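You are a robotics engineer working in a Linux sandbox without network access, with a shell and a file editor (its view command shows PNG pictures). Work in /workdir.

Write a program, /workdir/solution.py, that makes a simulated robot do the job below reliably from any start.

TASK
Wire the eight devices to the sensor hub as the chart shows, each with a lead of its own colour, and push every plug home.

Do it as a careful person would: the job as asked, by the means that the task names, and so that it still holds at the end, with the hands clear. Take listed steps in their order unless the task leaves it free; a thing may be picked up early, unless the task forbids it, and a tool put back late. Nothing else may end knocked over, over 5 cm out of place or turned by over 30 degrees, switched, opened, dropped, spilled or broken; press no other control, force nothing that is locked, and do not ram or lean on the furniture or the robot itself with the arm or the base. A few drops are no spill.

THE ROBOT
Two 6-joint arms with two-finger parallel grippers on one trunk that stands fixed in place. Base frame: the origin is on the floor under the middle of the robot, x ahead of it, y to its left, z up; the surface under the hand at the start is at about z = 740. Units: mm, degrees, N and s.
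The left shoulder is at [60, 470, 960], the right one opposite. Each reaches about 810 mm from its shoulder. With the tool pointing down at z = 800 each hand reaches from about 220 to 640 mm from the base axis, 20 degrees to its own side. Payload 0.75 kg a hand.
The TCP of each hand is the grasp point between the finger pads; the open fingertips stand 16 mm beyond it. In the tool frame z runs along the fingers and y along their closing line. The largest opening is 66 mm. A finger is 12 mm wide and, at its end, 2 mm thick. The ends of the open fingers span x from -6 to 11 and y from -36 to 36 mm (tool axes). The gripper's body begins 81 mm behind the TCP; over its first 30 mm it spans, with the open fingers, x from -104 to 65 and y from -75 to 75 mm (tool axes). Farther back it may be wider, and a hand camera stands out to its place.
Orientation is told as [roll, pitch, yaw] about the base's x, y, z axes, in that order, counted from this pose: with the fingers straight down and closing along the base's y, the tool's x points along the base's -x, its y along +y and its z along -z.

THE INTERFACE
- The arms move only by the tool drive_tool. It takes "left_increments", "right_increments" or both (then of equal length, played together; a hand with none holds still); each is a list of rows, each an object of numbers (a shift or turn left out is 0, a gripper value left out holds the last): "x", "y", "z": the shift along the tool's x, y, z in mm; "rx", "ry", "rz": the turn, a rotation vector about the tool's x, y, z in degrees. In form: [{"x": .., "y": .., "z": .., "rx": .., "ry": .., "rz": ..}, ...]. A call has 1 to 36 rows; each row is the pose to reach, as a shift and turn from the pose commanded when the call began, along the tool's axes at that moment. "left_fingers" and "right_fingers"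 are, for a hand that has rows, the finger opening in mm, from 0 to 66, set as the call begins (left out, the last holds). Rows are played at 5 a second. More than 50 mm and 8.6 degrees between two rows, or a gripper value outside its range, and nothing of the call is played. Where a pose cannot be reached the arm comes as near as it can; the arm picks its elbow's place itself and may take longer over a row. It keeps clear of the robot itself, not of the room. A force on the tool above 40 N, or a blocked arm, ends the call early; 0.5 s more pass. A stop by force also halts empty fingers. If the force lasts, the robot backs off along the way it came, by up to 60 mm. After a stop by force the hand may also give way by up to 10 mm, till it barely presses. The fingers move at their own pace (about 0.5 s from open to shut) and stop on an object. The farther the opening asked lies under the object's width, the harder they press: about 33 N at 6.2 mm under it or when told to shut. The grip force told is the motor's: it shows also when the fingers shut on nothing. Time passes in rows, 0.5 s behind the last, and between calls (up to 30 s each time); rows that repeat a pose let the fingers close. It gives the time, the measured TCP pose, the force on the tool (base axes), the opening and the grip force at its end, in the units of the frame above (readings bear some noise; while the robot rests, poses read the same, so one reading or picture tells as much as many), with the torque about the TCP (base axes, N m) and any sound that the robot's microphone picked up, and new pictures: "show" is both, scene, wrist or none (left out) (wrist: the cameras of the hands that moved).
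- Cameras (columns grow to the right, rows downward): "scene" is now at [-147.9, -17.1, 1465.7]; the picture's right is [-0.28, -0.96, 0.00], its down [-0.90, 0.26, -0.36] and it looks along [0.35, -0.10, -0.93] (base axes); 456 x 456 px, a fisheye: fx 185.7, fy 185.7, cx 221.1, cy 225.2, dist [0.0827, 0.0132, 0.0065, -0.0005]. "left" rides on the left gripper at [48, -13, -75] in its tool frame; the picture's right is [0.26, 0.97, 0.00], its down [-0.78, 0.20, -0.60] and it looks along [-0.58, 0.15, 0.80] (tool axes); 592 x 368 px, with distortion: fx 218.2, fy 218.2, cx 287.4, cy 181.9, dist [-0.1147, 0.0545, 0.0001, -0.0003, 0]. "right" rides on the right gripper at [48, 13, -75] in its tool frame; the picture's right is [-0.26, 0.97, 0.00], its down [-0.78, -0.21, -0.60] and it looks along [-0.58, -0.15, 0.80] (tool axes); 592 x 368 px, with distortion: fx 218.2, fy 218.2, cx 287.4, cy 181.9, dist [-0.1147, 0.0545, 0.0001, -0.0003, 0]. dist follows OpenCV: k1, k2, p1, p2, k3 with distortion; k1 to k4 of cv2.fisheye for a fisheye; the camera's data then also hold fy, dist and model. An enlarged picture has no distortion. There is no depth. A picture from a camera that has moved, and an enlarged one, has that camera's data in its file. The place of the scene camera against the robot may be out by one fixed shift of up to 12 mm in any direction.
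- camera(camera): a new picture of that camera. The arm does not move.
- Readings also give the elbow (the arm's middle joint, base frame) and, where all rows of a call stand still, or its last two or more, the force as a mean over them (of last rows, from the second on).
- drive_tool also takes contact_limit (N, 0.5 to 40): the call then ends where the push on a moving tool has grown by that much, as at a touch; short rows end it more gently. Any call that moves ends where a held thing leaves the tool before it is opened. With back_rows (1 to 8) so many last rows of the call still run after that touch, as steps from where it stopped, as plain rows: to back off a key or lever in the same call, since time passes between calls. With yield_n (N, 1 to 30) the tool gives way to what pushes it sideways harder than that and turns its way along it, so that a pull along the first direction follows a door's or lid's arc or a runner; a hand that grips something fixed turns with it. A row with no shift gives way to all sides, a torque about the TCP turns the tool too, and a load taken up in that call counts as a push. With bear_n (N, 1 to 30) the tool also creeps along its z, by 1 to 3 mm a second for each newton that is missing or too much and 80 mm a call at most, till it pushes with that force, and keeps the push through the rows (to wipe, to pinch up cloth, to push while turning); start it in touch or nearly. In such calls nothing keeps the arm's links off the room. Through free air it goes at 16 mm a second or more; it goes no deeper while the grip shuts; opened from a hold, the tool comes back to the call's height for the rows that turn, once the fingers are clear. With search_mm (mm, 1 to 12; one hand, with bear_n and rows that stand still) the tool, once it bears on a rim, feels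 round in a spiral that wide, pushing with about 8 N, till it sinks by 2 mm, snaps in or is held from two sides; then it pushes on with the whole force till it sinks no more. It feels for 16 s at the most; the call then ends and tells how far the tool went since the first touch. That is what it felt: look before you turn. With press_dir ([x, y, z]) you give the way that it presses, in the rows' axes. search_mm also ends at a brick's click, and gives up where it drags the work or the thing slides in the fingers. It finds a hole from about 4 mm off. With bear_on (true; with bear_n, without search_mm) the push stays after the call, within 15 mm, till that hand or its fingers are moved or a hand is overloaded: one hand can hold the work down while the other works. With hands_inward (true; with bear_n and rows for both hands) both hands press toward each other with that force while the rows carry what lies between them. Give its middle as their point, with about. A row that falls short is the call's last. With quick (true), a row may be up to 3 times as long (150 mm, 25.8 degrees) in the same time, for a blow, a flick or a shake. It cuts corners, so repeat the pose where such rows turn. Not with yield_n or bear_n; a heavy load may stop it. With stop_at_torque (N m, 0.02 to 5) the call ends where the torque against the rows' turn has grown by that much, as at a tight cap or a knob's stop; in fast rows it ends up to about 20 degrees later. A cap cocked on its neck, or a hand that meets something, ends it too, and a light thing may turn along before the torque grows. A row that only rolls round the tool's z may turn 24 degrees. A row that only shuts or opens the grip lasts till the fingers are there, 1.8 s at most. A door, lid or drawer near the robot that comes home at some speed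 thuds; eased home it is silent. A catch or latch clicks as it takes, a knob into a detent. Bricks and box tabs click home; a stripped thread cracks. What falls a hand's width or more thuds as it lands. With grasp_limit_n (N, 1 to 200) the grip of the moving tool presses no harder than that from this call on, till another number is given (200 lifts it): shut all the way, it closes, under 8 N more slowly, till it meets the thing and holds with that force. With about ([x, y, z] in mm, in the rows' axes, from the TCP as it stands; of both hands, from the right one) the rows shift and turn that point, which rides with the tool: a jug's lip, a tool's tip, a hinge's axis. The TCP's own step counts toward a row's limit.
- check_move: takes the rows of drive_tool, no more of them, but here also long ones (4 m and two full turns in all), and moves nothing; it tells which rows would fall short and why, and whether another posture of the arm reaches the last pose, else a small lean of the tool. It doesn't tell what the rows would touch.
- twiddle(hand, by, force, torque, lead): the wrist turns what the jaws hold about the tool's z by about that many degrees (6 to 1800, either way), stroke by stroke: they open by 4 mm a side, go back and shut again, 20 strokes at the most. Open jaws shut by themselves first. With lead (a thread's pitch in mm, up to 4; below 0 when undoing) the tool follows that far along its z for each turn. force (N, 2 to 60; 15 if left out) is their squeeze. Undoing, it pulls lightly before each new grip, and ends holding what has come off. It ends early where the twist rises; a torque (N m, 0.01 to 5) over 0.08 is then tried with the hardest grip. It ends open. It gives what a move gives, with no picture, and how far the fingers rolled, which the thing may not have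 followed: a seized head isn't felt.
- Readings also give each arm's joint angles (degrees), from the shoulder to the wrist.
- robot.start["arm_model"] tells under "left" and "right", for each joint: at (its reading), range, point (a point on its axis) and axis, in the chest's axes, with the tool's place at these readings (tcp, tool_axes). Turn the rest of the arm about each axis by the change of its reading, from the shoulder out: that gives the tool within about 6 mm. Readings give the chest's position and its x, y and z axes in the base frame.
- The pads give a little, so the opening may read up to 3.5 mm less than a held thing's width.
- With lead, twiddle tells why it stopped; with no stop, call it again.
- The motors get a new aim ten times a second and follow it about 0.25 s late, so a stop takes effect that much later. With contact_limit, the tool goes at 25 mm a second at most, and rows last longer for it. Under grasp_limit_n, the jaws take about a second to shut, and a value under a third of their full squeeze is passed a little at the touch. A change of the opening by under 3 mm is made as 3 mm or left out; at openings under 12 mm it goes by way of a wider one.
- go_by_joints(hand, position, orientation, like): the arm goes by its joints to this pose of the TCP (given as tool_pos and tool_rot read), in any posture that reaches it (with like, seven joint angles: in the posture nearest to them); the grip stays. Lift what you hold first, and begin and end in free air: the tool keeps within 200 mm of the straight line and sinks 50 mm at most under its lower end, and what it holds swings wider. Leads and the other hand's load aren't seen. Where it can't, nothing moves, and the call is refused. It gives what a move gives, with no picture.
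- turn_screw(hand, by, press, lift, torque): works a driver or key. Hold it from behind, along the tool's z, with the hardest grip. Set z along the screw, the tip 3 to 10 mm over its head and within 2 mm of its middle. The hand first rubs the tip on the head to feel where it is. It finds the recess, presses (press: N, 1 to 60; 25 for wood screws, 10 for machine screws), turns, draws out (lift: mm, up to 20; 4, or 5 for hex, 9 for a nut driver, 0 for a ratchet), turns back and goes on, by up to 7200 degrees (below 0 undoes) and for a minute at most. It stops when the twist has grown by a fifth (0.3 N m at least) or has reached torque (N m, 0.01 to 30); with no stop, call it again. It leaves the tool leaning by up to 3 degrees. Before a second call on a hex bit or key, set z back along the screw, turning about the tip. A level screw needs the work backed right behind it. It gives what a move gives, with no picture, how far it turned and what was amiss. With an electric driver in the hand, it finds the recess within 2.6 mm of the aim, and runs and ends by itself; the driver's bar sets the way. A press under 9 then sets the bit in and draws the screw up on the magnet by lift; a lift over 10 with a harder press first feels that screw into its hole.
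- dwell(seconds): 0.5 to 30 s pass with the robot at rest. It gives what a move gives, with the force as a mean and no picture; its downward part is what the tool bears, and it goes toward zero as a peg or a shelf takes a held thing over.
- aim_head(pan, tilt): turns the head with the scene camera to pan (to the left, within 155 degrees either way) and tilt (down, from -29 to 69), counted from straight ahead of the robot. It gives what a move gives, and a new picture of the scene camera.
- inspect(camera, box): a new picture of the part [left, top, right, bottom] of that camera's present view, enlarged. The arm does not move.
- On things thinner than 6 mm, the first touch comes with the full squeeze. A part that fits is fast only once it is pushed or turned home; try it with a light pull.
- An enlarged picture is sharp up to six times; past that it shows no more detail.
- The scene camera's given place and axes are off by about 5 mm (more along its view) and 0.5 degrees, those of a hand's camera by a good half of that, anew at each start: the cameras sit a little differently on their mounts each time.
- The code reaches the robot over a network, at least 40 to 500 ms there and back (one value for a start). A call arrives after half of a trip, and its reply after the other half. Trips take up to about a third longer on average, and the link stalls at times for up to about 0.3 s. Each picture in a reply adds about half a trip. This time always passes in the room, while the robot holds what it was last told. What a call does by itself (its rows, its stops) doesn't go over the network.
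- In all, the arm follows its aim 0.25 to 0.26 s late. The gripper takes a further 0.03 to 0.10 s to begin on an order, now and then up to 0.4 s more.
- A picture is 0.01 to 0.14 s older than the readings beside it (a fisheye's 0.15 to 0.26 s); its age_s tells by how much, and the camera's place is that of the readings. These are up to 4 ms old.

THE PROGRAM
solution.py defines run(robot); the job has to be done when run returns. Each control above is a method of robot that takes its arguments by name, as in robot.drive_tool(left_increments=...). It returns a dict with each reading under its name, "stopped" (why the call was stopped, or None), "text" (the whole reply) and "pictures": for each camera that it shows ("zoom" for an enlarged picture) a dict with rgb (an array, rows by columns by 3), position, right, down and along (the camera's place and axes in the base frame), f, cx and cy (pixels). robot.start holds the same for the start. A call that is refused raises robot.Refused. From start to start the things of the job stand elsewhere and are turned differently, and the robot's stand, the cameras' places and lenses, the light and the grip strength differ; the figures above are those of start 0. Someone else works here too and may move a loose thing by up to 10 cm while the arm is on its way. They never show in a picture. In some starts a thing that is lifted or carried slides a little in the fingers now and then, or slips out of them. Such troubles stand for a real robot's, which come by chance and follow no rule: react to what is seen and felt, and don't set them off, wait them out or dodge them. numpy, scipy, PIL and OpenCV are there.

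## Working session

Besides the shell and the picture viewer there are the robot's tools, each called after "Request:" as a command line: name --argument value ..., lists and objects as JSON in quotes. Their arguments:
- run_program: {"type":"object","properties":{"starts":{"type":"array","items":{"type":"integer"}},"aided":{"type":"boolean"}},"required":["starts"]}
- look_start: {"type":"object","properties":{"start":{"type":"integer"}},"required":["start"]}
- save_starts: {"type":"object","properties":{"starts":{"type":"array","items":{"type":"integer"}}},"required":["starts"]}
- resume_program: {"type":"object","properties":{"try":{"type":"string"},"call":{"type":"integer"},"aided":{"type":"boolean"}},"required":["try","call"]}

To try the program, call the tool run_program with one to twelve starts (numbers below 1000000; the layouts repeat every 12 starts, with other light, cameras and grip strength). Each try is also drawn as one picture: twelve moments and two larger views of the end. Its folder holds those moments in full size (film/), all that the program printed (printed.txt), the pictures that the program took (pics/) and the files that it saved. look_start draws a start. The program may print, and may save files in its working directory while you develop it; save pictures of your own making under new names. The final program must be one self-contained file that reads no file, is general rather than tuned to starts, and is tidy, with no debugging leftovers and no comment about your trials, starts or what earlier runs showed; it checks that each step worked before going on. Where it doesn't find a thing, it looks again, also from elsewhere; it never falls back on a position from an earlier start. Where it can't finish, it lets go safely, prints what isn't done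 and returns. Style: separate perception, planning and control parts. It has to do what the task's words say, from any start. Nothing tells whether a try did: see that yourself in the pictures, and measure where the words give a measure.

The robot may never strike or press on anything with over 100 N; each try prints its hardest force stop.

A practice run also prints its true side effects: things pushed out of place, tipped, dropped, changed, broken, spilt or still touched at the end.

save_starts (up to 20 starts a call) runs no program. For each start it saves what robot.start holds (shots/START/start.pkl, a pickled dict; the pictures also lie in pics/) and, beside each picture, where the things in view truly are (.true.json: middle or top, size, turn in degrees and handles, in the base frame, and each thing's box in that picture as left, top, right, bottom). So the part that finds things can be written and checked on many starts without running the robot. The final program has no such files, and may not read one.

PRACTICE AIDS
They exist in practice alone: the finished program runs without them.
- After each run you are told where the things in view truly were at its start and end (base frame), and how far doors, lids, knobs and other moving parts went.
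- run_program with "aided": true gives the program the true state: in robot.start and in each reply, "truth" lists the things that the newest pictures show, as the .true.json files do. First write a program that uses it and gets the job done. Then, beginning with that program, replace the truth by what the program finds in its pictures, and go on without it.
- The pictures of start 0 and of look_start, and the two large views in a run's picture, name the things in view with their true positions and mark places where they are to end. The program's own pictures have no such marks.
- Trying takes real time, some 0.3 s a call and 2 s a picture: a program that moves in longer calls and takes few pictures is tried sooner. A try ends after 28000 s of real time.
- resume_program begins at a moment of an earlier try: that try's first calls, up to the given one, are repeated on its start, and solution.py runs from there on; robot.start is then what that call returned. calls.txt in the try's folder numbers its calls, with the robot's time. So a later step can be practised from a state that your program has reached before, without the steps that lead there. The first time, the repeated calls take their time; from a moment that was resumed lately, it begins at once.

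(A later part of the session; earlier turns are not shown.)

```bash
cd /workdir && cat src/30_plan.py
```

```text
# ======================================================================================
# Planning
# ======================================================================================

OPENING = 22.0
HAND_POINTS = np.array([
    *((across * (6.5 + 0.33 * t), side * (OPENING / 2 + out * (2 + 0.3 * t)), 16 - t)
      for t in range(0, 71, 5) for across in (-1, -0.5, 0, 0.5, 1) for side in (-1, 1) for out in (0, 1)),
    *itertools.product((-35, 0, 35), np.linspace(-75, 75, 11), (-111, -96, -81)),
    *itertools.product(np.linspace(-104, 65, 25), (-21, 0, 21), (-111, -81))])


def backed(tool, distance):
    """The pose so far back along the fingers."""
    return shifted(tool, -distance * tool[:3, 2])


def lean_for(held):
    """How far the fingers lean when a held plug, given in the tool frame, is level."""
    return math.degrees(math.atan2(held.axis[2], -held.axis[0]))


def holding(held, tip, roll, pitch=0.0):
    """The tool's pose at which a held plug points into the rack with its tip at this point."""
    rotation = tool_rotation(0, lean_for(held) + pitch, roll)
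    return pose(tip - rotation @ held.at(PLUG_HALF), rotation)


@dataclass
class Grip:
    """Which arm takes a plug, at which spot of the plug's frame, and how its fingers lean and roll.

    A plug that lies under something is drawn back so far before it is lifted.
    """
    arm: object
    spot: np.ndarray
    draw: float
    lean: float
    roll: float
    socket_roll: float = 0.0
    hazard: float = 0.0
    cost: float = 0.0

    @property
    def overhang(self):
        """How far the plug's middle is from the fingers."""
        return np.linalg.norm(self.spot[:2, 3])

    def held(self):
        """Where a plug that is taken by its middle will sit in the tool frame."""
        lean = math.radians(self.lean)
        rotation = tool_rotation(0, self.lean)
        height = 16 * math.cos(lean) + 10 * math.sin(lean) + 0.24 * abs(self.roll) - PLUG_RADIUS
        return Plug(np.array([height * math.tan(lean) + 1.5, 0, -height]) @ rotation, X @ rotation)

    def on(self, plug):
        """The tool's pose for taking this plug from the table."""
        return plug.frame @ self.spot @ holding(self.held(), (PLUG_HALF, 0, PLUG_RADIUS), self.roll)

    def pull(self, plug):
        """The shift that draws this plug out."""
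        return -self.draw * (plug.frame @ self.spot)[:3, 0]


@dataclass
class Step:
    """One action on a plug.

    With a socket: 'seat' a loose plug in it, 'push' a seated one further in, or 'reseat' it.
    With a place: 'lay' the plug there, or 'drag' its lead over the table towards it.
    """
    action: str
    lead: Lead
    plug: Plug
    grip: Grip
    socket: float = None
    place: Plug = None


def strain(arm, tool, longest):
    """How awkward a pose is: a stretched arm is imprecise and a straight wrist is singular."""
    reach, bend, side, twist = arm.calibration.posture(tool)
    if reach > longest or bend < 7 or bend > 105 or (side < -1 and bend < 20) or abs(twist) > 160:
        return np.inf
    return (max(reach - longest + 50, 0) / 22) ** 2 + (max(17 - bend, 0) / 4) ** 2 + (max(-side, 0) / 3) ** 2


def hits_rack(tool, margin):
    """Whether the hand comes this near to the rack's face or to what stands on top of the devices."""
    x, y, z = apply(tool, HAND_POINTS).T
    at_device = np.abs(y[:, None] - DEVICE_Y).min(1) < 18 + margin
    return ((x > -margin) & (z < 100 + margin) | at_device & (x > 12 - margin) & (z < 155 + margin)).any()


def hazard(tool, clutter):
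    """How likely open fingers at this pose are to catch a cable or to hit a plug or the rack."""
    if hits_rack(tool, 7):
        return np.inf
    hand = apply(tool, HAND_POINTS)
    along = np.linspace(-PLUG_HALF, PLUG_HALF - 1, 19)
    gap = min([(np.linalg.norm(hand[:, None] - plug.at(along), axis=2) - plug_radius(along)).min()
               for plug in clutter.seated if np.linalg.norm(plug.centre - tool[:3, 3]) < 90], default=2)
    points, weights = clutter.around(tool[:3, 3], 50)
    x, y, z = apply(inverse(tool), points).T
    outside = np.maximum(np.abs(x) - 7 - 0.25 * (16 - z), np.abs(y) - OPENING / 2 - 3)
    caught = np.sort(np.clip(1 - outside / 5, 0, 1) * weights)[-4:].sum() / 4
    return np.inf if gap < -1 else 8 * caught + 3 * max(2 - gap, 0)


def assign_links(leads, links):
    """Gives each link the lead of its colour that lies in the same order from left to right."""
    for colour in {link.colour for link in links}:
        mine = sorted((lead for lead in leads if lead.colour == colour), key=lambda lead: sum(p.centre[1] for p in lead.plugs))
        for lead, link in zip(mine, sorted((link for link in links if link.colour == colour), key=lambda link: link.device)):
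            lead.link = link


def looped(lead):
    """Whether the cable would form a loop if its two loose plugs were drawn apart as they lie."""
    if len(lead.loose()) < 2 or lead.cable is None:
        return False
    right, left = sorted(lead.plugs, key=lambda plug: plug.centre[1])
    headings = np.r_[180, heading_of(-right.axis), heading_of(np.diff(lead.course(right), axis=0)), left.heading, 0]
    return wrap(np.diff(headings)).sum() > 0


def open_ends(lead):
    """(plug, socket) for each end of a lead that is still to be seated, such that the cable gets no loop."""
    taken = [plug.socket for plug in lead.seated()]
    sockets = sorted(y for y in (lead.link.device, lead.link.port) if y not in taken)
    return list(zip(sorted(lead.loose(), key=lambda plug: plug.centre[1], reverse=bool(looped(lead))), sockets))


def on_cable(course, k):
    """A point of a cable's course as a pose on the table, heading for the plug."""
    return pose((*course[k, :2], 0), turn(heading_of(course[k - 2] - course[k + 2]) * Z))


def handholds(lead, plug, clutter):
    """(spot, draw) for each place at which a plug can be taken, first its middle, last far along its cable."""
    course = lead.course(plug)
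    line = np.vstack([plug.at(np.arange(PLUG_HALF, -PLUG_HALF, -Trail.STRIDE)), course])
    covered = Trail.STRIDE * np.flatnonzero(clutter.covers(line))
    spots = [(pose(along * X), PLUG_HALF - along) for along in (0, 11, -9, -22)]
    spots += [(inverse(plug.frame) @ on_cable(course, k), 2 * PLUG_HALF + Trail.STRIDE * k)
              for k in (3, 6, 10, 15, 20, 27) if k + 2 < len(course)]
    return [(spot, max(covered[covered < from_tip] + 10, default=0.0)) for spot, from_tip in spots]


def intrusion(y, links):
    """How far a place lies inside the stretch that the cables of these links will hang over, or too near to it."""
    return np.max([0 * y] + [np.minimum(y - min(link.device, link.port), max(link.device, link.port) - y) + 28
                             for link in links], 0)


def in_way(lead, of):
    """Whether a loose plug of the lead lies where another lead's cable will hang."""
    return any(intrusion(plug.centre[1], [of.link]) for plug in lead.loose())


def cheapest(steps):
    return min(steps, key=lambda step: step.grip.cost, default=None)


class Planner:
    """Chooses the next step.

    A wired cable hangs over the table, where fingers that reach for a plug would catch it.
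    So the inner devices are wired first, and before that the other leads are laid out in
    lanes beside them, uncrossed and well back from the rack.
    """
    PATIENCE, MOST_FAILURES = 4, 12
    MOST_TRIES = {'lay': 6, 'drag': 2, 'push': 2, 'reseat': 2}
    LANE_WIDTH, LANE_LEEWAY = 43.0, 15.0
    BIGHT_INDEX, BIGHT_X, REARMOST_X = 35, -280.0, -292.0
    NOT_HOME, COME_LOOSE = 1.7, 3.5
    WIRING_LEANS = (16, 19, 22, 25, 28, 32, 36)

    def __init__(self, arms, leads):
        self.arms, self.leads = arms, leads
        self.setbacks, self.tries = [], Counter()

    def note(self, step):
        """Counts a step: those at a socket for that socket, the others for their lead."""
        self.tries[step.action, step.lead if step.socket is None else step.socket] += 1

    def _may(self, action, subject):
        return self.tries[action, subject] < self.MOST_TRIES[action]

    def queue(self):
        """The unfinished leads in the order in which they are to be wired."""
        def urgency(lead):
            return lead.failures // self.PATIENCE, len(lead.loose())

        queue = sorted((lead for lead in self.leads if lead.loose() and lead.failures < self.MOST_FAILURES),
                       key=lambda lead: (urgency(lead), abs(lead.link.device), abs(lead.link.device - lead.link.port)))
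        for k in range(len(queue) - 1):
            first, second = queue[k:k + 2]
            if urgency(first) == urgency(second) and in_way(second, first) and not in_way(first, second):
                queue[k:k + 2] = second, first
        return queue

    def standing_out(self, table, limit):
        """(lead, plug, distance) for each seated plug that stands out of its socket by more than the limit."""
        seated = [(lead, plug) for lead in self.leads for plug in lead.seated()]
        distances = table.protrusions([plug.socket for _, plug in seated])
        return [(*entry, distance) for entry, distance in zip(seated, distances) if distance > limit]

    def mending(self, table):
        """A step for a plug that is not home, or None. One that still holds is left till all are wired."""
        for lead, plug, distance in self.standing_out(table, self.COME_LOOSE if self.queue() else self.NOT_HOME):
            stuck = distance > self.COME_LOOSE and self.tries['push', plug.socket] > self.tries['reseat', plug.socket]
            action = 'reseat' if stuck else 'push'
            if self._may(action, plug.socket):
                grips = [Grip(arm, np.eye(4), 0.0, lean, 0.0) for arm in self.arms for lean in self.WIRING_LEANS]
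                return cheapest(self._seatings(action, lead, plug, plug.socket, grips))
        return None

    def next_step(self, table):
        """What to do next for the first lead of the queue, or None if none of its plugs can be taken."""
        queue = self.queue()
        lead = queue[0]
        for step in () if lead.seated() else self._layings_out(table, queue):
            if step and step.grip.hazard < 4:
                return step
        for plug, socket in sorted(open_ends(lead), key=lambda end: -abs(end[0].centre[1] - end[1])):
            step = plug.score and self._advance(lead, plug, socket, Clutter(table, self.leads, plug))
            if step:
                return step
        return None

    def _layings_out(self, table, queue):
        """Steps, or None in their place, that get the waiting leads ready; the most urgent first."""
        for side in (1, -1):
            for lead, lanes, links in self._lanes(queue, side):
                if lead.cable is not None:
                    if looped(lead) and self._may('lay', lead):
                        yield self._uncrossing(lead, table)
                    if self._may('drag', lead):
                        lane = np.mean([lanes.get(plug, plug.centre[1]) for plug in lead.plugs])
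                        yield self._dragging(lead, table, lane, side, queue[:queue.index(lead)])
                for plug in reversed(lanes):
                    if plug.score and self._may('lay', lead):
                        step = self._laying(lead, plug, lanes[plug], Clutter(table, self.leads, plug),
                                            lambda y: np.minimum(intrusion(y, links), 30) / 5)
                        yield step and side * (step.place.centre[1] - plug.centre[1]) > 9 and step

    def _lanes(self, queue, side):
        """(lead, lanes, links before it) for each waiting lead on one side, the outermost first.

        A plug gets a lane if it lies in the way of those links, or in the lane of a plug that does.
        """
        result, last, crowded = [], -np.inf, False
        waiting = [lead for lead in queue if side * lead.link.device > 0 and not lead.seated() and lead.failures < self.PATIENCE]
        for lead in sorted(waiting, key=lambda lead: abs(lead.link.device)):
            lanes, links = {}, [other.link for other in queue[:queue.index(lead)]]
            for plug, _ in sorted(open_ends(lead), key=lambda end: side * end[1]) if links else ():
                edge = max(side * y for link in links for y in (link.device, link.port))
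                y, lane = side * plug.centre[1], max(edge, last) + self.LANE_WIDTH
                crowded = intrusion(plug.centre[1], links) > 0 or (crowded and y < lane - self.LANE_LEEWAY)
                last = lane if crowded else max(last, min(y, lane + self.LANE_LEEWAY))
                if crowded:
                    lanes[plug] = side * lane
            result.insert(0, (lead, lanes, links))
        return result

    def _uncrossing(self, lead, table):
        """Lifts the plug of the upper strand over the other one; the lower would twist the two together."""
        plug = table.upper_plug(lead)
        if plug is None:
            return None
        other, = (other.centre[1] for other in lead.plugs if other is not plug)
        way = np.sign(other - plug.centre[1])
        return self._laying(lead, plug, other + way * self.LANE_WIDTH, Clutter(table, self.leads, plug),
                            lambda y: np.where(way * (y - other) < 18, np.inf, 0.0))

    def _dragging(self, lead, table, lane, side, earlier):
        """Drags a lead by its bight back from the rack, and out into its lane, if it needs either."""
        bight = lead.cable[[self.BIGHT_INDEX, -1 - self.BIGHT_INDEX]].mean(0)
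        entangled = any(other.cable is not None and cKDTree(other.cable).query(lead.cable)[0].min() < 8 for other in earlier)
        back, out = max(bight[0] - self.BIGHT_X, 0), side * (lane - bight[1])
        out *= bool(earlier) and out > (25 if entangled else 60)
        if back < 22 and not out:
            return None
        steps = []
        for plug in lead.plugs:
            course, clutter = lead.course(plug), Clutter(table, self.leads, plug)
            for k in (k for k in range(20, 41, 2) if course[k, 0] > self.REARMOST_X):
                spot = inverse(plug.frame) @ on_cable(course, k)
                goal = pose((max(course[k, 0] - back, self.REARMOST_X), course[k, 1] + side * out, 0)) @ inverse(spot)
                place = Plug(PLUG_RADIUS * Z, X).moved(goal)
                cost = abs(k - 36) / 4 + 1.5 * (side * course[k, 1] < side * course[-1 - k, 1])
                steps += [Step('drag', lead, plug, replace(grip, cost=grip.cost + cost + strain(grip.arm, grip.on(place), 586)), place=place)
                          for grip in self._grips(plug, spot, 0.0, (0, 10), clutter)]
        return cheapest(step for step in steps if np.isfinite(step.grip.cost))

    def _advance(self, lead, plug, socket, clutter):
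        """Seats the plug, unless it is safer to fetch it out into the open first."""
        grips = self._grips(plug, *handholds(lead, plug, clutter)[0], self.WIRING_LEANS, clutter)
        seating, allowed = cheapest(self._seatings('seat', lead, plug, socket, grips)), 2.0 + 0.3 * self.tries['lay', lead]
        if seating and seating.grip.hazard < allowed:
            return seating
        laying = self._laying(lead, plug, lead.link.device, clutter, np.zeros_like)
        return seating if seating and (not laying or seating.grip.hazard < laying.grip.hazard + allowed) else laying

    def _grips(self, plug, spot, draw, leans, clutter):
        """The ways in which a plug can be taken at a spot."""
        for arm, lean, roll in itertools.product(self.arms, leans, (0, -8, 8)):
            grip = Grip(arm, spot, draw, lean, roll)
            tool = grip.on(plug)
            drawn = [shifted(tool, share * grip.pull(plug) + 6 * Z) for share in (0.5, 1) if draw]
            grip.cost = max(strain(arm, at, 586) for at in [tool] + drawn) + (roll / 6) ** 2 + draw / 40
            if np.isfinite(grip.cost):
                grip.hazard = (hazard(tool, clutter) + sum(hazard(at, clutter) for at in drawn) / 4
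                               + 2 * count_near(self.setbacks, (plug.frame @ spot)[:3, 3]))
                grip.cost += grip.hazard
            if np.isfinite(grip.cost):
                yield grip

    @staticmethod
    def _seatings(action, lead, plug, socket, grips):
        """The ways in which a plug that is held with one of these grips can be pushed into a socket."""
        for grip, roll in itertools.product(grips, (0, 8, 16, 23, 29, 35)):
            tool = holding(grip.held(), socket_point(socket) + SEAT_DEPTH * X, -grip.arm.sign * roll)
            cost = grip.cost + strain(grip.arm, tool, 570) + (roll / 25) ** 2 + ((grip.lean - 24) / 8) ** 2
            if np.isfinite(cost) and not hits_rack(tool, 2):
                chosen = replace(grip, socket_roll=-grip.arm.sign * roll, cost=cost, hazard=max(grip.hazard, cost - 8))
                yield Step(action, lead, plug, chosen, socket=socket)

    def _laying(self, lead, plug, y, clutter, unwanted):
        """The best way to take a plug, if need be by its cable, and to lay it at a free place near a lane, or None."""
        grips = [replace(grip, cost=grip.cost + math.sqrt(grip.overhang) / 3 + ((grip.lean - 12) / 16) ** 2)
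                 for spot, draw in handholds(lead, plug, clutter) for grip in self._grips(plug, spot, draw, (0, 10, 18, 26, 34), clutter)]
        places = self._places(lead, plug, y, clutter, unwanted)
        steps = [Step('lay', lead, plug, replace(grip, cost=grip.cost + cost + strain(arm, grip.on(place), 586)), place=place)
                 for arm in self.arms for grip in sorted((g for g in grips if g.arm is arm), key=lambda g: g.cost)[:4]
                 for cost, place in places if not hits_rack(grip.on(place), 7)]
        return cheapest(step for step in steps if np.isfinite(step.grip.cost))

    @staticmethod
    def _places(lead, plug, y, clutter, unwanted):
        """(cost, place) for the freest places near a lane, the best of each strip of the table.

        A cable that is pushed together springs back, so a plug is laid no nearer to its bight than it was.
        """
        centres = np.moveaxis(np.mgrid[-270:-59:10, -480:481:4, PLUG_RADIUS:PLUG_RADIUS + 1], 0, -1).reshape(-1, 3)
        course = lead.course(plug)
        bight = course[45] if len(course) > 45 else plug.centre - 200 * direction(np.clip(plug.heading, -30, 30))
        axes = direction(np.clip(heading_of(centres - bight), -50, 50))
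        gaps = clutter.clearance(centres + np.multiply.outer(np.arange(-28, 21, 8), axes)).min(0)
        slack = np.linalg.norm(plug.centre - bight) - np.linalg.norm(centres - bight, axis=1)
        costs = ((np.maximum(26 - gaps, 0) / 3.5) ** 2 + np.abs(centres[:, 1] - y) / 10 + ((centres[:, 0] + 115) / 55) ** 2
                 + np.maximum(slack, 0) / 12 + 3 * (np.linalg.norm(centres - plug.centre, axis=1) < 15)
                 + unwanted(centres[:, 1]))
        for anchor in lead.seated():
            span = np.linalg.norm(centres - PLUG_HALF * axes - anchor.at(-PLUG_HALF), axis=1)
            costs[span > CABLE_LENGTH - 70] = np.inf
        order = np.argsort(costs)
        best = order[np.unique(centres[order, 1] // 64, return_index=True)[1]]
        return [(costs[k], Plug(centres[k], axes[k])) for k in best]


class HoleSearch:
    """Where a hole may lie, relative to where it seems to be, after tries that missed it."""

    def __init__(self):
        self.offsets = np.moveaxis(np.mgrid[-4:4.1:0.2, -4:4.1:0.2], 0, -1)
        self.belief = (1 + ((self.offsets / (1.3, 1.8)) ** 2).sum(-1)) ** -2

    def missed(self, offset):
        self.belief *= 1 - 0.85 * np.exp(-((self.offsets - offset) ** 2).sum(-1) ** 2)

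    def best(self):
        chance = ndimage.gaussian_filter(self.belief, 3.5)
        return self.offsets[np.unravel_index(chance.argmax(), chance.shape)]
```

```bash
cd /workdir && cat src/40_control.py
```

```text
# ======================================================================================
# Control: the arms and the head
# ======================================================================================

def between(start, goal, pace, turn_pace=7.0):
    """Poses on the straight way from start to goal, ending with the goal."""
    change = difference(goal, start)
    count = max(1, math.ceil(np.linalg.norm(change[:3]) / pace), math.ceil(np.linalg.norm(change[3:]) / turn_pace))
    return [pose(start[:3, 3] + change[:3] * k / count, turn(change[3:] * k / count) @ start[:3, :3])
            for k in range(1, count + 1)]


class Joints:
    """Commands that make up for the sag, the friction and the softness of an arm's joints."""
    SAG = np.array([0, 0.7, 0.25, 0, 0, 0])
    FRICTION = np.array([0.23, 0.15, 0.07, 0, 0, 0])
    LOADED_FRICTION = np.array([0, 0.55, 0.55, 0, 0, 0])
    STIFFNESS = np.array([1.2, 4.6, 4.5, 1.0, 2.3, 0.6])

    def __init__(self, kinematics):
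        self.kinematics = kinematics
        self.trim, self.sense, self.last = np.zeros(6), np.zeros(6), None

    def slacken(self, joints):
        """Takes it that the arm rests here, with no joint pulling either way."""
        self.sense, self.last = np.zeros(6), joints + self.trim

    def follow(self, joints):
        """Notes which way each joint turns to get here."""
        motion = joints + self.trim - self.last
        turning = np.abs(motion) > 0.02
        self.sense = np.where(turning, np.sign(motion), self.sense)
        self.last = self.last + motion * turning

    def strive(self, joints, way):
        """Takes it that each joint pulls as it does when the tool moves this way."""
        self.sense = np.sign(np.linalg.solve(self.kinematics.jacobian(joints), np.r_[way, 0, 0, 0]))

    def command(self, joints, force=np.zeros(3), point=np.zeros(3)):
        """The pose to command for these joint angles and for a force on a point, in the base frame."""
        loads = self.kinematics.loads(joints)
        _, points, axes = self.kinematics.chain(joints)
        torques = (np.cross(point - points, force) * axes).sum(1) / 1000
        friction = self.FRICTION + self.LOADED_FRICTION * np.abs(loads)
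        return self.kinematics.forward(joints + self.trim - self.SAG * loads + self.sense * friction + torques / self.STIFFNESS)

    def learn(self, joints, miss):
        """Trims the first three joints by most of what the tool missed its goal by."""
        error = np.linalg.solve(self.kinematics.jacobian(joints)[:3, :3], miss)
        self.trim[:3] = np.clip(self.trim[:3] + 0.7 * np.clip(error, -0.8, 0.8), -1.5, 1.5)


class Arm:
    """One arm with its gripper and camera, moved by true poses in the rack frame."""
    LONGEST_LEAD, FULL_SQUEEZE = 84.0, 200.0

    def __init__(self, robot, side):
        start = robot.start
        self.robot, self.side, self.sign = robot, side, 1 if side == 'left' else -1
        self.kinematics = Kinematics(start['arm_model'][side], pose(start['chest position'], np.transpose(start['chest axes'])))
        self._read(start)
        self.motors = Joints(self.kinematics)
        self.motors.slacken(self.joints)
        self.aim, self.aim_known, self.snapped = self.reading, False, False
        self.wide_view = View(start['pictures'][side])
        self.calibration = Calibration(self.kinematics, np.eye(4), inverse(self.reading) @ self.wide_view.pose)
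        self.rest = pose((200, 470 * self.sign, 1000), FINGERS_DOWN)

    def _read(self, reply):
        rotation = Rotation.from_euler('xyz', reply[f'{self.side}_tool_rot'], degrees=True).as_matrix()
        self.reading = pose(reply[f'{self.side}_tool_pos'], rotation @ FINGERS_DOWN)
        told = np.array(reply[f'{self.side}_joint angles'], float)[self.kinematics.used]
        exact = self.kinematics.solve(self.reading, told)
        self.joints = told if exact is None or np.abs(exact - told).max() > 3 else exact
        self.width = reply[f'{self.side}_gripper_width']
        self.force = np.array(reply[f'{self.side}_ft_force'])

    @property
    def tool(self):
        return self.calibration.tool(self.joints)

    def _call(self, control, **arguments):
        try:
            reply = control(**arguments)
        except self.robot.Refused as refusal:
            raise Trouble(f'the {self.side} arm refused a move ({refusal})') from refusal
        self._read(reply)
        return reply

    def _drive(self, aims, fingers=None, squeeze=FULL_SQUEEZE):
        options = {} if fingers is None else {f'{self.side}_fingers': float(fingers), 'grasp_limit_n': squeeze}
        for first in range(0, len(aims), 36):
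            part = aims[first:first + 36]
            rows = [dict(zip(('x', 'y', 'z', 'rx', 'ry', 'rz'), difference(inverse(self.aim) @ aim, np.eye(4)).tolist()))
                    for aim in part]
            reply = self._call(self.robot.drive_tool, **{f'{self.side}_increments': rows}, **options)
            self.snapped |= 'snap' in reply['text']
            self.aim, options = part[-1], {}
            if reply['stopped']:
                self.aim, self.aim_known = self.reading, False
                self.motors.slacken(self.joints)
                raise Trouble(f'the {self.side} arm was stopped ({reply["stopped"]})')

    def _joints_at(self, tool, near):
        joints = self.calibration.joints(tool, near)
        if joints is None or (joints < self.kinematics.limits[:, 0]).any() or (joints > self.kinematics.limits[:, 1]).any():
            raise Trouble(f'the {self.side} arm cannot reach a pose')
        self.motors.follow(joints)
        return joints

    def move(self, *goals, pace=40.0, fingers=None, hold=1, learn=False):
        """Goes through the goals in straight lines; gives the shift by which it missed the last.

        A move that is to learn from that miss has to end gently and in free air.
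        """
        joints, tool, aims = self.joints, self.tool, [self.aim]
        for goal in goals:
            for waypoint in between(tool, goal, 30.0, 10.0):
                joints = self._joints_at(waypoint, joints)
            aims += between(aims[-1], self.motors.command(joints), pace)
            tool = goal
        self._drive(aims[1:] + aims[-1:] * hold, fingers)
        miss = tool[:3, 3] - self.tool[:3, 3]
        if learn:
            self.motors.learn(joints, miss @ self.calibration.base[:3, :3])
        return miss

    def press(self, steps, point):
        """Plays (pose, force) steps: a point of the tool frame pushes into the rack with that force.

        The shoulder's upright joint is soft, and a command too far ahead of the tool counts as
        a blocked arm. Where that threatens, a side force takes some of the load off this joint.
        """
        to_base, aims = inverse(self.calibration.base), [self.aim]
        for tool, force in steps:
            joints = self._joints_at(tool, self.joints)
            self.motors.strive(joints, to_base[:3, 0])
            for side in np.arange(0, 14, 0.5):
                aim = self.motors.command(joints, to_base[:3, :3] @ (force, -self.sign * side, 0), apply(to_base @ tool, point))
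                if np.linalg.norm(aim[:3, 3] - self.kinematics.forward(joints)[:3, 3]) < self.LONGEST_LEAD:
                    break
            aims += between(aims[-1], aim, 40.0)
        self._drive(aims[1:] + aims[-1:])

    def relax(self, fingers=None):
        """Stays where it is without pushing any way."""
        self.motors.slacken(self.joints)
        aims = between(self.aim, self.motors.command(self.joints), 20.0, 3.0)
        self._drive(aims + aims[-1:], fingers)

    def set_fingers(self, width, squeeze=FULL_SQUEEZE):
        self._drive([self.aim] * 3, width, squeeze)

    def park(self):
        """Goes to rest beside the table, out of the head camera's way."""
        with contextlib.suppress(Trouble):
            self._drive(between(self.aim, self.rest, 45.0, 8.0))
        if not self.aim_known or np.linalg.norm(self.reading[:3, 3] - self.rest[:3, 3]) > 40:
            self._call(self.robot.go_by_joints, hand=self.side, position=self.rest[:3, 3].tolist(), orientation=[0, 0, 0],
                       like=np.insert(self.kinematics.solve(self.rest, self.kinematics.home), 2, 0.0).tolist())
        self.aim, self.aim_known = self.rest, True
        self.motors.slacken(self.joints)

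    def picture(self):
        """The whole picture of the hand's camera, as the readings place it."""
        return View(self.robot.camera(camera=self.side)['pictures'][self.side])

    def look(self, points, margin):
        """An enlarged view of these points of the rack frame."""
        wide = copy.copy(self.wide_view)
        wide.pose = self.tool @ self.calibration.mount
        return self.calibration.place(enlarge(self.robot, self.side, wide, points, margin), self.joints)


def enlarge(robot, camera, wide, points, margin):
    """An enlarged picture of what a camera's wide view shows of the points."""
    pixels, size = wide.project(points).reshape(-1, 2), np.array(wide.rgb.shape[1::-1])
    low, high = np.clip(pixels.min(0) - margin, 0, size - 20), np.clip(pixels.max(0) + margin, 20, size)
    return View(robot.inspect(camera=camera, box=[int(v) for v in (*low, *high)])['pictures']['zoom'])


class Head:
    """The head camera, which keeps its aim once it has found the rack."""
    AIMS = ((0, 50), (0, 42), (15, 50), (-15, 50), (0, 58))

    def __init__(self, robot):
        self.robot, self.wide, self.frame = robot, None, None

    def look(self, points, margin=4):
        return enlarge(self.robot, 'scene', self.wide.moved(self.frame), points, margin).moved(self.frame)

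    def find_rack(self, pan, tilt):
        """Aims the head and fixes the rack frame; gives the Face and the links of the chart."""
        self.wide = View(self.robot.aim_head(pan=pan, tilt=tilt)['pictures']['scene'])
        rough = find_hub(enlarge(self.robot, 'scene', self.wide, [(450, 350, 740), (680, -350, 840), (680, 350, 840)], 4))
        if rough is None:
            raise Trouble('the hub is not in view')
        self.frame = inverse(rough)
        views = [self.look([(0, y + dy, z) for dy in (-165, 165) for z in (20, 110)]) for y in (290, -290, 0)]
        views = [view.moved(rough) for view in views]
        self.frame = fit_head(views, rough)
        if self.frame is None:
            raise Trouble('the sockets are not in view')
        views = [view.moved(self.frame) for view in views]
        chart = [self.look([(CHART_X, y + dy, z) for dy in (-160, 160) for z in (160, 310)]) for y in (150, -150)]
        return Face(views), read_chart(chart + views)

    def base(self):
        """The robot's base frame in the rack frame, roughly."""
        rack = inverse(self.frame)
        return inverse(pose((*rack[:2, 3], TABLE_Z), turn(turn_vector(rack[:3, :3]) * Z)))

    def table(self):
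        """A new map of the table, with the row of sockets."""
        return TableMap([self.look([(x, y + dy, z) for x, z in ((-325, 0), (0, 56)) for dy in (-175, 175)], 1)
                         for y in (345, -345, 0)])


# ======================================================================================
# Control: handling the plugs
# ======================================================================================

class Hand:
    """What one arm does with plugs."""
    CARRY_Z, RELEASE_Z = 78.0, 18.0
    LIGHT_SQUEEZE = 5.0
    SIGHTING_POSES = ((-110, 380, 120, 0, 22, 0), (-75, 240, 100, -25, 25, 0), (-55, 170, 90, 0, 25, 0),
                      (-130, 60, 90, -15, 28, 0), (-65, 10, 100, 0, 25, 33), (-100, 150, 160, 0, 25, 20),
                      (-115, 230, 90, 20, 22, 0), (-60, 340, 95, 0, 22, 0))
    ENTRY = ((0, 0), (2.5, 0), (2.5, 0), (2.5, 0), (3, 3), (4, 6), (5, 9))
    PUSHES = ((14, 0), (17.5, 0), (20, 0), (22.5, 0), (25, 0), (23, 2), (23, 4), (26, 1), (27, 0))
    FIRM_PUSHES = (6, 12, 17, 21)

    def __init__(self, arm):
        self.arm, self.held, self.grip, self.sideways = arm, None, None, []

    def calibrate(self, face, base):
        """Looks at the rack from several poses to learn where the hand truly is."""
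        arm, sign = self.arm, self.arm.sign
        arm.calibration = calibration = Calibration(arm.kinematics, base, arm.calibration.given_mount)
        for x, y, z, heading, lean, roll in self.SIGHTING_POSES:
            tool = pose((x, sign * y, z), tool_rotation(sign * heading, lean, -sign * roll))
            while calibration.posture(tool)[0] > 565:
                tool = shifted(tool, 10 * sign * Y)
            arm.move(tool, hold=2)
            view = arm.picture()
            matches = face.match(calibration.place(view, arm.joints))
            if matches:
                calibration.sights.append((view, arm.joints, *matches))
                calibration.fit()
        arm.park()
        if len(calibration.sights) < 4:
            raise Trouble(f'the {arm.side} hand does not see the rack')

    def overview(self, y):
        """A map of a part of the table from the hand's camera."""
        views = []
        for x, z, lean, near, far in ((-272, 215, 0, -325, -175), (-186, 230, 15, -185, 0)):
            self.arm.move(pose((x, y, z), tool_rotation(0, lean)), hold=2)
            views.append(self.arm.look([(x, y + dy, 0) for x in (near, far) for dy in (-150, 150)], 0))
        self.arm.park()
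        return TableMap(views)

    def holds(self):
        """Whether the fingers are shut on the plug, or on its cable if that is what they took."""
        return self.held is not None and (11.5 if self.grip.overhang < 1 else 1.0) < self.arm.width < 16.5

    def _look_at(self, plug, margin, *others):
        ends = plug.at(np.array([-31.0, 30.0]))
        return self.arm.look([*(ends + 8 * Y), *(ends - 8 * Y), *others], margin)

    def _find(self, plug, colour):
        """A lying plug as measured from close by, or None. It may be some way off, or propped up on something."""
        view, flat = self._look_at(plug, 20), Plug(np.r_[plug.centre[:2], PLUG_RADIUS], direction(plug.heading))
        best = None
        for spread in ((2.5, 2.5, 1.5, 5, 2), (6, 4.5, 1.5, 11, 2), (4, 3, 5, 6, 8)):
            seen = fit_plug(view, flat, Z, spread)
            if seen.score > (best.score + 0.02 if best else 0.57) and looks_like(view, seen, colour):
                best = seen
            if best and best.score > 0.72:
                break
        return best

    def take(self, plug, colour, grip):
        """Takes hold of a plug on the table. A plug that is fetched by its cable may be hidden.

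        A cable is held so lightly that a wired one, if caught with it, slips before its plug comes out.
        """
        arm, self.grip = self.arm, grip
        tool = grip.on(plug)
        arm.move(backed(tool, 110), backed(tool, 70), backed(tool, 58), fingers=OPENING, hold=2, learn=True)
        seen = grip.overhang < 60 and self._find(plug, colour)
        if seen:
            plug.centre, plug.axis = seen.centre, seen.axis if grip.overhang < PLUG_HALF else plug.axis
        elif grip.overhang < 1:
            raise NoPlug('a plug is not where it was seen')
        tool = grip.on(plug)
        arm.move(backed(tool, 30), backed(tool, 20), learn=True)
        self._touch_down(tool)
        held = plug.moved(inverse(arm.tool))
        self._shut(Plug(held.centre * (1, 0, 1), unit(held.axis * (1, 0, 1))))
        if arm.width < 11.5:
            arm.set_fingers(0, self.LIGHT_SQUEEZE)

    def lift(self, plug):
        """Lifts the plug that was taken, after drawing it out from under whatever covers it."""
        tool = self.grip.on(plug)
        if self.grip.draw:
            plug.centre = plug.centre + self.grip.pull(plug)
            self.arm.move(shifted(tool, 6 * Z), shifted(self.grip.on(plug), 6 * Z), pace=8)
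            tool = self.grip.on(plug)
        self.arm.move(backed(tool, 15), self._above(tool), pace=20)

    def drag(self, place):
        """Drags the cable that was taken low over the table and lets go."""
        start, goal = shifted(self.arm.tool, 12 * Z), shifted(self.grip.on(place), 12 * Z)
        self.arm.move(start, shifted(goal, (start[0, 3] - goal[0, 3]) * X), goal, pace=15)
        self.let_go()

    def take_seated(self, socket, grip):
        """Takes hold of a plug that sits in a socket, but not all the way."""
        self.grip = grip
        tool = holding(grip.held(), socket_point(socket) + 0.7 * SEAT_DEPTH * X, grip.socket_roll)
        self.arm.move(backed(tool, 110), backed(tool, 45), backed(tool, 30), fingers=OPENING, hold=2, learn=True)
        self.arm.move(backed(tool, 20), backed(tool, 12), pace=10, learn=True)
        self.arm.move(tool, pace=10)
        self._shut(grip.held())

    def push(self):
        """Pushes the plug that was taken in its socket home and lets go."""
        for force in self.FIRM_PUSHES:
            self._push(force)
        self.let_go()

    def draw_out(self):
        """Pulls the plug that was taken in its socket straight out."""
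        self.arm.move(shifted(self.arm.tool, -30 * X), pace=10)

    def _touch_down(self, tool):
        """Lowers the open fingers in short steps till they touch; that has to be the table, where this pose has them."""
        arm, idle = self.arm, self.arm.force[2]
        for height in (12, 8, 4, 0, -2, -4):
            arm.move(backed(tool, height))
            if arm.force[2] > idle + 3.5:
                break
        if arm.tool[2, 3] > tool[2, 3] + 4.5:
            raise Trouble('the fingers landed on something')

    def _shut(self, held):
        self.held = held
        self.arm.set_fingers(0)
        if not self.holds():
            raise (Trouble if self.grip.overhang > 1 or self.arm.width > 1 else NoPlug)('the fingers missed a plug')

    def _above(self, tool):
        """The pose at carrying height that lies back along the fingers from a pose at the table."""
        return backed(tool, (self.CARRY_Z + self.grip.overhang / 2 - PLUG_RADIUS) / -tool[2, 2])

    def _tip(self):
        return apply(self.arm.tool, self.held.at(PLUG_HALF))

    def _carry(self, *goals):
        """Draws the lifted plug clear of the rack and takes it through the goals; gives the miss at the last."""
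        clear = shifted(self.arm.tool, min(-55 - self._tip()[0], 0) * X)
        miss = self.arm.move(clear, *goals, pace=25, hold=2, learn=True)
        if not self.holds():
            raise Trouble('a plug slipped out of the fingers')
        return np.linalg.norm(miss)

    def _sight(self, socket):
        """Measures the held plug anew; gives the hole's offset as the hand sees it.

        A plug can slide and tip between the fingers, but sideways it sits where the others did.
        """
        tool, leeway = self.arm.tool, 0.5 if len(self.sideways) > 1 else 1.0
        self.held.centre[1], self.held.axis[1] = np.median(self.sideways or [(0, 0)], 0)
        guess = self.held.moved(tool)
        view = self._look_at(guess, 5, socket_point(socket) + 10 * Z)
        near, far = (fit_plug(view, guess, np.cross(guess.axis, tool[:3, 1]), spread)
                     for spread in ((2, leeway, 1.2, 1, 2), (6, leeway, 3, 1, 7)))
        seen = far if far.score > near.score + 0.03 else near
        if seen.score > 0.45:
            self.held = seen.moved(inverse(tool))
        if seen.score > 0.62:
            self.sideways.append((self.held.centre[1], self.held.axis[1]))
        hole = find_hole(view, socket, self.held.moved(tool))
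        return np.zeros(2) if hole is None else hole

    def _holds_well(self, seated):
        """Whether the plug sits so in the fingers that the hand can get to the pose that seats it."""
        meant = self.grip.held()
        return (self.holds() and abs((self.held.centre - meant.centre) @ meant.axis) < 7 and lean_for(self.held) < self.grip.lean + 10
                and np.isfinite(strain(self.arm, seated, 590)) and not hits_rack(seated, -3))

    def seat(self, socket):
        """Brings the held plug to the socket, finds the hole, pushes the plug home and lets go."""
        arm, search = self.arm, HoleSearch()

        def at(depth, offset=(0, 0)):
            return holding(self.held, socket_point(socket) + (depth, *offset), self.grip.socket_roll)

        if self._carry(at(-55, (0, self.CARRY_Z - SOCKET_Z)), at(-34, (0, 4)), at(-24), at(-16)) > 8:
            raise Trouble('a cable holds the hand back')
        for _ in range(5):
            hole = self._sight(socket)
            aim = hole + search.best()
            if not self._holds_well(at(SEAT_DEPTH)):
                raise Trouble('a plug has shifted in the fingers')
            for depth in (-9, -5, -2.5):
                if np.abs(arm.move(at(depth, aim), learn=True)[1:]).max() < 0.5 and depth > -9:
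                    break
            arm.press([(at(depth, aim), force) for depth, force in self.ENTRY], self.held.at(PLUG_HALF))
            entry = self._tip() - socket_point(socket)
            entered = self._push_home()
            arm.relax()
            if arm.snapped:
                return self.let_go()
            if not entered:
                search.missed(entry[1:] - hole)
            arm.move(at(-22, aim), at(-15, aim), learn=True)
        raise Trouble('a plug does not go into its socket')

    def _push_home(self):
        """Pushes ever harder, at last with some rocking, till the plug is heard to snap in.

        Tells whether it had entered the hole at all.
        """
        arm, force = self.arm, self.ENTRY[-1][1]
        for wanted, rocking in self.PUSHES:
            depth = self._tip()[0]
            if arm.snapped or depth > SEAT_DEPTH + 6:
                break
            if depth < np.interp(wanted, (14, 20), (3.0, 5.7)):
                return False
            force = min(wanted, force + 35 - np.linalg.norm(arm.force))
            self._push(force, rocking)
        return True

    def _push(self, force, rocking=0.0):
        tool = holding(self.held, self._tip() + X, self.grip.socket_roll, rocking)
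        self.arm.press([(tool, force)] * 2, self.held.at(PLUG_HALF))

    def let_go(self):
        """Opens the fingers a little and draws them away."""
        arm = self.arm
        arm.relax()
        arm.set_fingers(OPENING)
        self.held = None
        arm.move(backed(arm.tool, 20), backed(arm.tool, 70), pace=20)

    def lay(self, place):
        """Brings the held plug down and lets go, with the fingers still above whatever lies there.

        A plug that dangles is trailed backwards as it comes down.
        """
        tool, trail = self.grip.on(place), 0.3 * self.grip.overhang * place.axis
        self._carry(shifted(self._above(tool), trail), shifted(tool, 35 * Z + trail / 2), shifted(tool, self.RELEASE_Z * Z))
        self.let_go()

    def abandon(self, place):
        """Ends a step that went wrong: a plug that is still in the fingers goes back to this place, if one is given."""
        with contextlib.suppress(Trouble):
            if place and self.holds() and not self.arm.snapped:
                self.arm.relax()
                return self.lay(place)
        with contextlib.suppress(Trouble):
            self.let_go()
        self.held = None
```

```bash
cd /workdir && cat src/50_job.py dev/rec.py dev/mk.sh dev/st.sh
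```

```text
# ======================================================================================
# The job
# ======================================================================================

class Job:
    MOST_STEPS = 90

    def __init__(self, robot):
        self.head = Head(robot)
        self.arms = [Arm(robot, side) for side in ('left', 'right')]
        self.hands = {arm: Hand(arm) for arm in self.arms}
        self.links, self.leads, self.phantoms, self.table = [], [], [], None
        self.planner = Planner(self.arms, self.leads)

    def prepare(self):
        """Finds the rack, reads the chart and calibrates the hands; if that fails, from another aim of the head."""
        for aim in Head.AIMS:
            for arm in self.arms:
                arm.park()
            try:
                face, self.links = self.head.find_rack(*aim)
                for hand in self.hands.values():
                    hand.calibrate(face, self.head.base())
                return
            except Trouble as trouble:
                print(f'Looking again: {trouble}.')
        raise Trouble('the rack or the chart cannot be made out')

    def find_leads(self):
        for places in ((), (), (300, 0, -300), (150, -150, 380, -380)):
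            self.table = self.head.table()
            for y in places:
                self.look_closer(y)
            self.leads[:] = [lead for colour in self.table.plugs for lead in
                             LeadFinder(self.table, colour).discover(sum(link.colour == colour for link in self.links))]
            if len(self.leads) == len(self.links):
                return assign_links(self.leads, self.links)
        self.leads.clear()
        raise Trouble('the leads cannot be told apart')

    def look_closer(self, y):
        """Adds to the map the plugs that a hand's camera sees about this place."""
        with contextlib.suppress(Trouble):
            for colour, plugs in self.hands[self.arms[0 if y > 0 else 1]].overview(y).plugs.items():
                self.table.plugs[colour] += plugs

    def track_leads(self):
        for colour in self.table.plugs:
            leads = [lead for lead in self.leads if lead.colour == colour and lead.loose()]
            if leads:
                LeadFinder(self.table, colour, self.phantoms).update(leads)

    def take_stock(self):
        """Checks on the map that the seated plugs are still in their sockets, and finds the loose ones anew."""
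        for lead in self.leads:
            for plug in lead.seated():
                if plug.socket in self.table.empty_sockets:
                    self.unseat(lead, plug)
        self.track_leads()

    @staticmethod
    def unseat(lead, plug):
        print(f'A plug of {lead.link} has come out.')
        plug.socket, plug.centre, lead.roam = None, plug.centre - 60 * X, 150.0

    def next_step(self):
        """The next step; a lead whose plugs cannot be made out is looked for from nearer, then put off."""
        while not (step := self.planner.mending(self.table)) and self.planner.queue():
            lead = self.planner.queue()[0]
            last_seen = np.clip(lead.loose()[0].centre[1], -380, 380)
            for y in (None, last_seen, (lead.link.device + lead.link.port) / 2):
                if y is not None:
                    self.look_closer(y)
                    self.track_leads()
                if step := self.planner.next_step(self.table):
                    return step
            lead.failures += Planner.PATIENCE
            lead.roam = 150.0
            self.table = self.head.table()
            self.take_stock()
        return step

    @staticmethod
    def carry_out(step, hand):
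        if step.plug.socket is None:
            hand.take(step.plug, step.lead.colour, step.grip)
        else:
            hand.take_seated(step.socket, step.grip)
        if step.action == 'push':
            hand.push()
        elif step.action == 'reseat':
            hand.draw_out()
            hand.seat(step.socket)
        elif step.action == 'seat':
            hand.lift(step.plug)
            hand.seat(step.socket)
        elif step.action == 'lay':
            hand.lift(step.plug)
            hand.lay(step.place)
            step.plug.centre, step.plug.axis = step.place.centre, step.place.axis
        else:
            hand.drag(step.place)

    def perform(self, step):
        """Carries out a step, then looks at what came of it."""
        lead, plug, hand = step.lead, step.plug, self.hands[step.grip.arm]
        self.planner.note(step)
        hand.arm.snapped, lead.roam = False, 50.0
        try:
            self.carry_out(step, hand)
        except Trouble as trouble:
            print(f'Trying again: {trouble}.')
            lead.failures += 1
            self.planner.setbacks.append((plug.frame @ step.grip.spot)[:3, 3])
            if isinstance(trouble, NoPlug):
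                self.phantoms.append(plug.centre)
                if plug.socket is not None:
                    self.unseat(lead, plug)
            hand.abandon(plug if step.action in ('seat', 'lay') else None)
        hand.arm.park()
        self.table = self.head.table()
        if step.action == 'seat' and (hand.arm.snapped or self.table.holds_plug(step.socket)):
            lead.plugs[lead.plugs.index(plug)] = Plug.seated(step.socket)
        self.take_stock()

    def work(self):
        self.prepare()
        self.find_leads()
        for _ in range(self.MOST_STEPS):
            step = self.next_step()
            if step is None:
                return
            self.perform(step)

    def report(self):
        unfinished = [lead for lead, _, _ in self.planner.standing_out(self.table, Planner.COME_LOOSE)] if self.leads else []
        done = [lead.link for lead in self.leads if not lead.loose() and lead not in unfinished]
        for link in self.links:
            if link not in done:
                print(f'Not done: {link}.')
        print(f'{len(done)} of {len(DEVICE_Y)} devices are wired.')


def run(robot):
    job = Job(robot)
    try:
        job.work()
    except Trouble as trouble:
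        print(f'Giving up: {trouble}.')
    job.report()


import pickle, time, traceback, random
np.set_printoptions(suppress=True,linewidth=200,precision=2)
class Rec:
    def __init__(s,robot): s._r=robot; s.start=robot.start; s.Refused=robot.Refused; s.n=0; s.clock=0; s.last=robot.start; s.log=[]
    def __getattr__(s,n):
        f=getattr(s._r,n)
        def g(**k):
            r=f(**k); s.n+=1; s.clock=r.get('clock',s.clock)
            if 'left_tool_pos' in r: s.last=r
            s.log.append((n,k,{a:b for a,b in r.items() if a not in('pictures','arm_model')}))
            h=[l for l in r.get('text','').split('\n') if 'heard' in l]
            if h or r.get('stopped'): note('   !',h,r.get('stopped'))
            return r
        return g
G={}
def note(*a):
    if 'out' not in G: G['out']=open('out.txt','w')
    print(G['robot'].n,'%.0fs'%G['robot'].clock,*a,file=G['out'],flush=True)
def keep(tag,**k):
    if 'data' not in G: G['data']=open('data.pkl','wb')
    pickle.dump(dict(tag=tag,n=G['robot'].n,**k),G['data']); G['data'].flush()
def pv(v): return dict(v.__dict__,rgb=cv2.imencode('.png',v.rgb)[1])
def pl(p): return (p.centre,p.axis,p.score,p.socket)
def ps(p): return '(%.0f,%.0f,%.0f h%.0f s%.2f)'%(*p.centre,p.heading,p.score) if p.socket is None else '[%d]'%p.socket
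def pleads(L): return [dict(colour=l.colour,plugs=[pl(p) for p in l.plugs],link=l.link and (l.link.device,l.link.port),cable=l.cable,roam=l.roam,failures=l.failures) for l in L]
def hook(owner,name,before=None,after=None):
    d=owner if isinstance(owner,dict) else None; f=d[name] if d else getattr(owner,name)
    def g(*a,**k):
        if before: before(*a,**k)
        r=f(*a,**k)
        if after: after(r,*a,**k)
        return r
    if d: d[name]=g
    else: setattr(owner,name,g)
def _fit(r,v,g,up,sp): keep('fit',view=pv(v),guess=pl(g),up=up,spread=sp,result=pl(r),truth=G['robot'].last.get('truth')); note('  fit',r.centre-g.centre,np.degrees(r.axis-g.axis),'z %.1f score %.2f'%(r.centre[2],r.score))
hook(globals(),'fit_plug',after=_fit)
hook(globals(),'find_hole',after=lambda r,v,y,p:note('  hole',r,'tip',p.at(27.5)-socket_point(y)))
hook(TableMap,'__init__',before=lambda s,views:keep('table',truth=[r.get('truth') for _,_,r in G['robot'].log[-3:]],views=[pv(v) for v in views],leads=pleads(G['job'].leads)))
def _leads(r,job,*a,**k):
    keep('leads',leads=pleads(job.leads))
    note('leads',' | '.join('%d:'%(DEVICE_Y.index(l.link.device)+1)+' '.join(map(ps,l.plugs))+(' ?' if l.cable is None else '') for l in sorted(job.leads,key=lambda l:-l.link.device) if l.loose()))
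hook(Job,'track_leads',after=_leads); hook(Job,'find_leads',after=_leads); hook(Job,'look_closer',before=lambda j,y:note('CLOSER',y))
hook(Job,'__init__',before=lambda s,r:G.update(job=s))
hook(Hand,'calibrate',after=lambda r,h,*a:note('calibrated',[len(s[2]) for s in h.arm.calibration.sights],h.arm.calibration.values))
def _step(j,s):
    g=s.grip; note('STEP',s.action,DEVICE_Y.index(s.lead.link.device)+1,g.arm.side,ps(s.plug),'->',s.socket if s.place is None else ps(s.place),'spot %.0f draw %.0f lean %d roll %d/%d hazard %.1f cost %.1f'%(g.overhang*np.sign(g.spot[0,3]),g.draw,g.lean,g.roll,g.socket_roll,g.hazard,g.cost))
hook(Job,'perform',before=_step)
hook(Hand,'take',after=lambda r,h,*a:note('  width',h.arm.width,G['robot'].last[h.arm.side+'_grasp_force']))
hook(Planner,'standing_out',after=lambda r,p,t,l:r and note('OUT',[(q.socket,round(d,1)) for _,q,d in r]))
hook(Hand,'_sight',after=lambda r,h,*a:note('  held dlean %.1f'%(lean_for(h.held)-h.grip.lean),h.held.centre-h.grip.held().centre))
hook(Hand,'seat',after=lambda r,h,*a:note('SEATED'))
def _F(a): return np.array(G['robot'].last[a.side+'_ft_force'])
hook(Arm,'move',after=lambda r,a,*g,**k:note('    move',g[-1][:3,3],'miss',r,'F',_F(a),'trim',a.motors.trim[:3],'j4 %.0f'%a.joints[4]))
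hook(Arm,'press',after=lambda r,a,st,pt:note('    press',st[-1][1],'tip',apply(a.tool,pt),'F',_F(a),'lead %.0f'%np.linalg.norm(a.aim[:3,3]-a.reading[:3,3])))
hook(Trouble,'__init__',before=lambda s,*a:note('TROUBLE',*a))
Job.MOST_STEPS=70
_run=run
def run(robot):
    G['robot']=robot=Rec(robot)
    try: _run(robot)
    except Exception: note(traceback.format_exc()); raise
    finally: keep('log',log=robot.log,start={k:v for k,v in robot.start.items() if k!='pictures'}); note('END')
#!/bin/bash
# mk.sh [extra files]: builds solution.py (and /tmp/sol.py for offline tests)
cd /workdir; cat src/*.py > /tmp/sol.py; cat src/*.py "$@" > solution.py
#!/bin/bash
# st.sh run start: steps (numbered as the table maps before them) and troubles
grep -E "STEP|TROUBLE|pop|CLOSER|Traceback|CHECK" runs/$1_start$2/out.txt | sed -E 's/the commanded pose.*//; s/\(stopped in //; s/the force on the tool passed its limit at/F/; s/\(the readings.*//; s/ s1.00//; s/,7 h/ h/g; s/spot 0 draw 0 //; s/ hazard/ hz/; s/ lean / l/; s/ roll / r/; s/ cost / c/; s/ [0-9]+s / /; s/STEP //; s/left \(/L(/; s/right \(/R(/' | awk '{ if ($0 ~ /->/) printf "#%d %s\n", n++, $0; else print "     " $0}' | cut -c1-130
```

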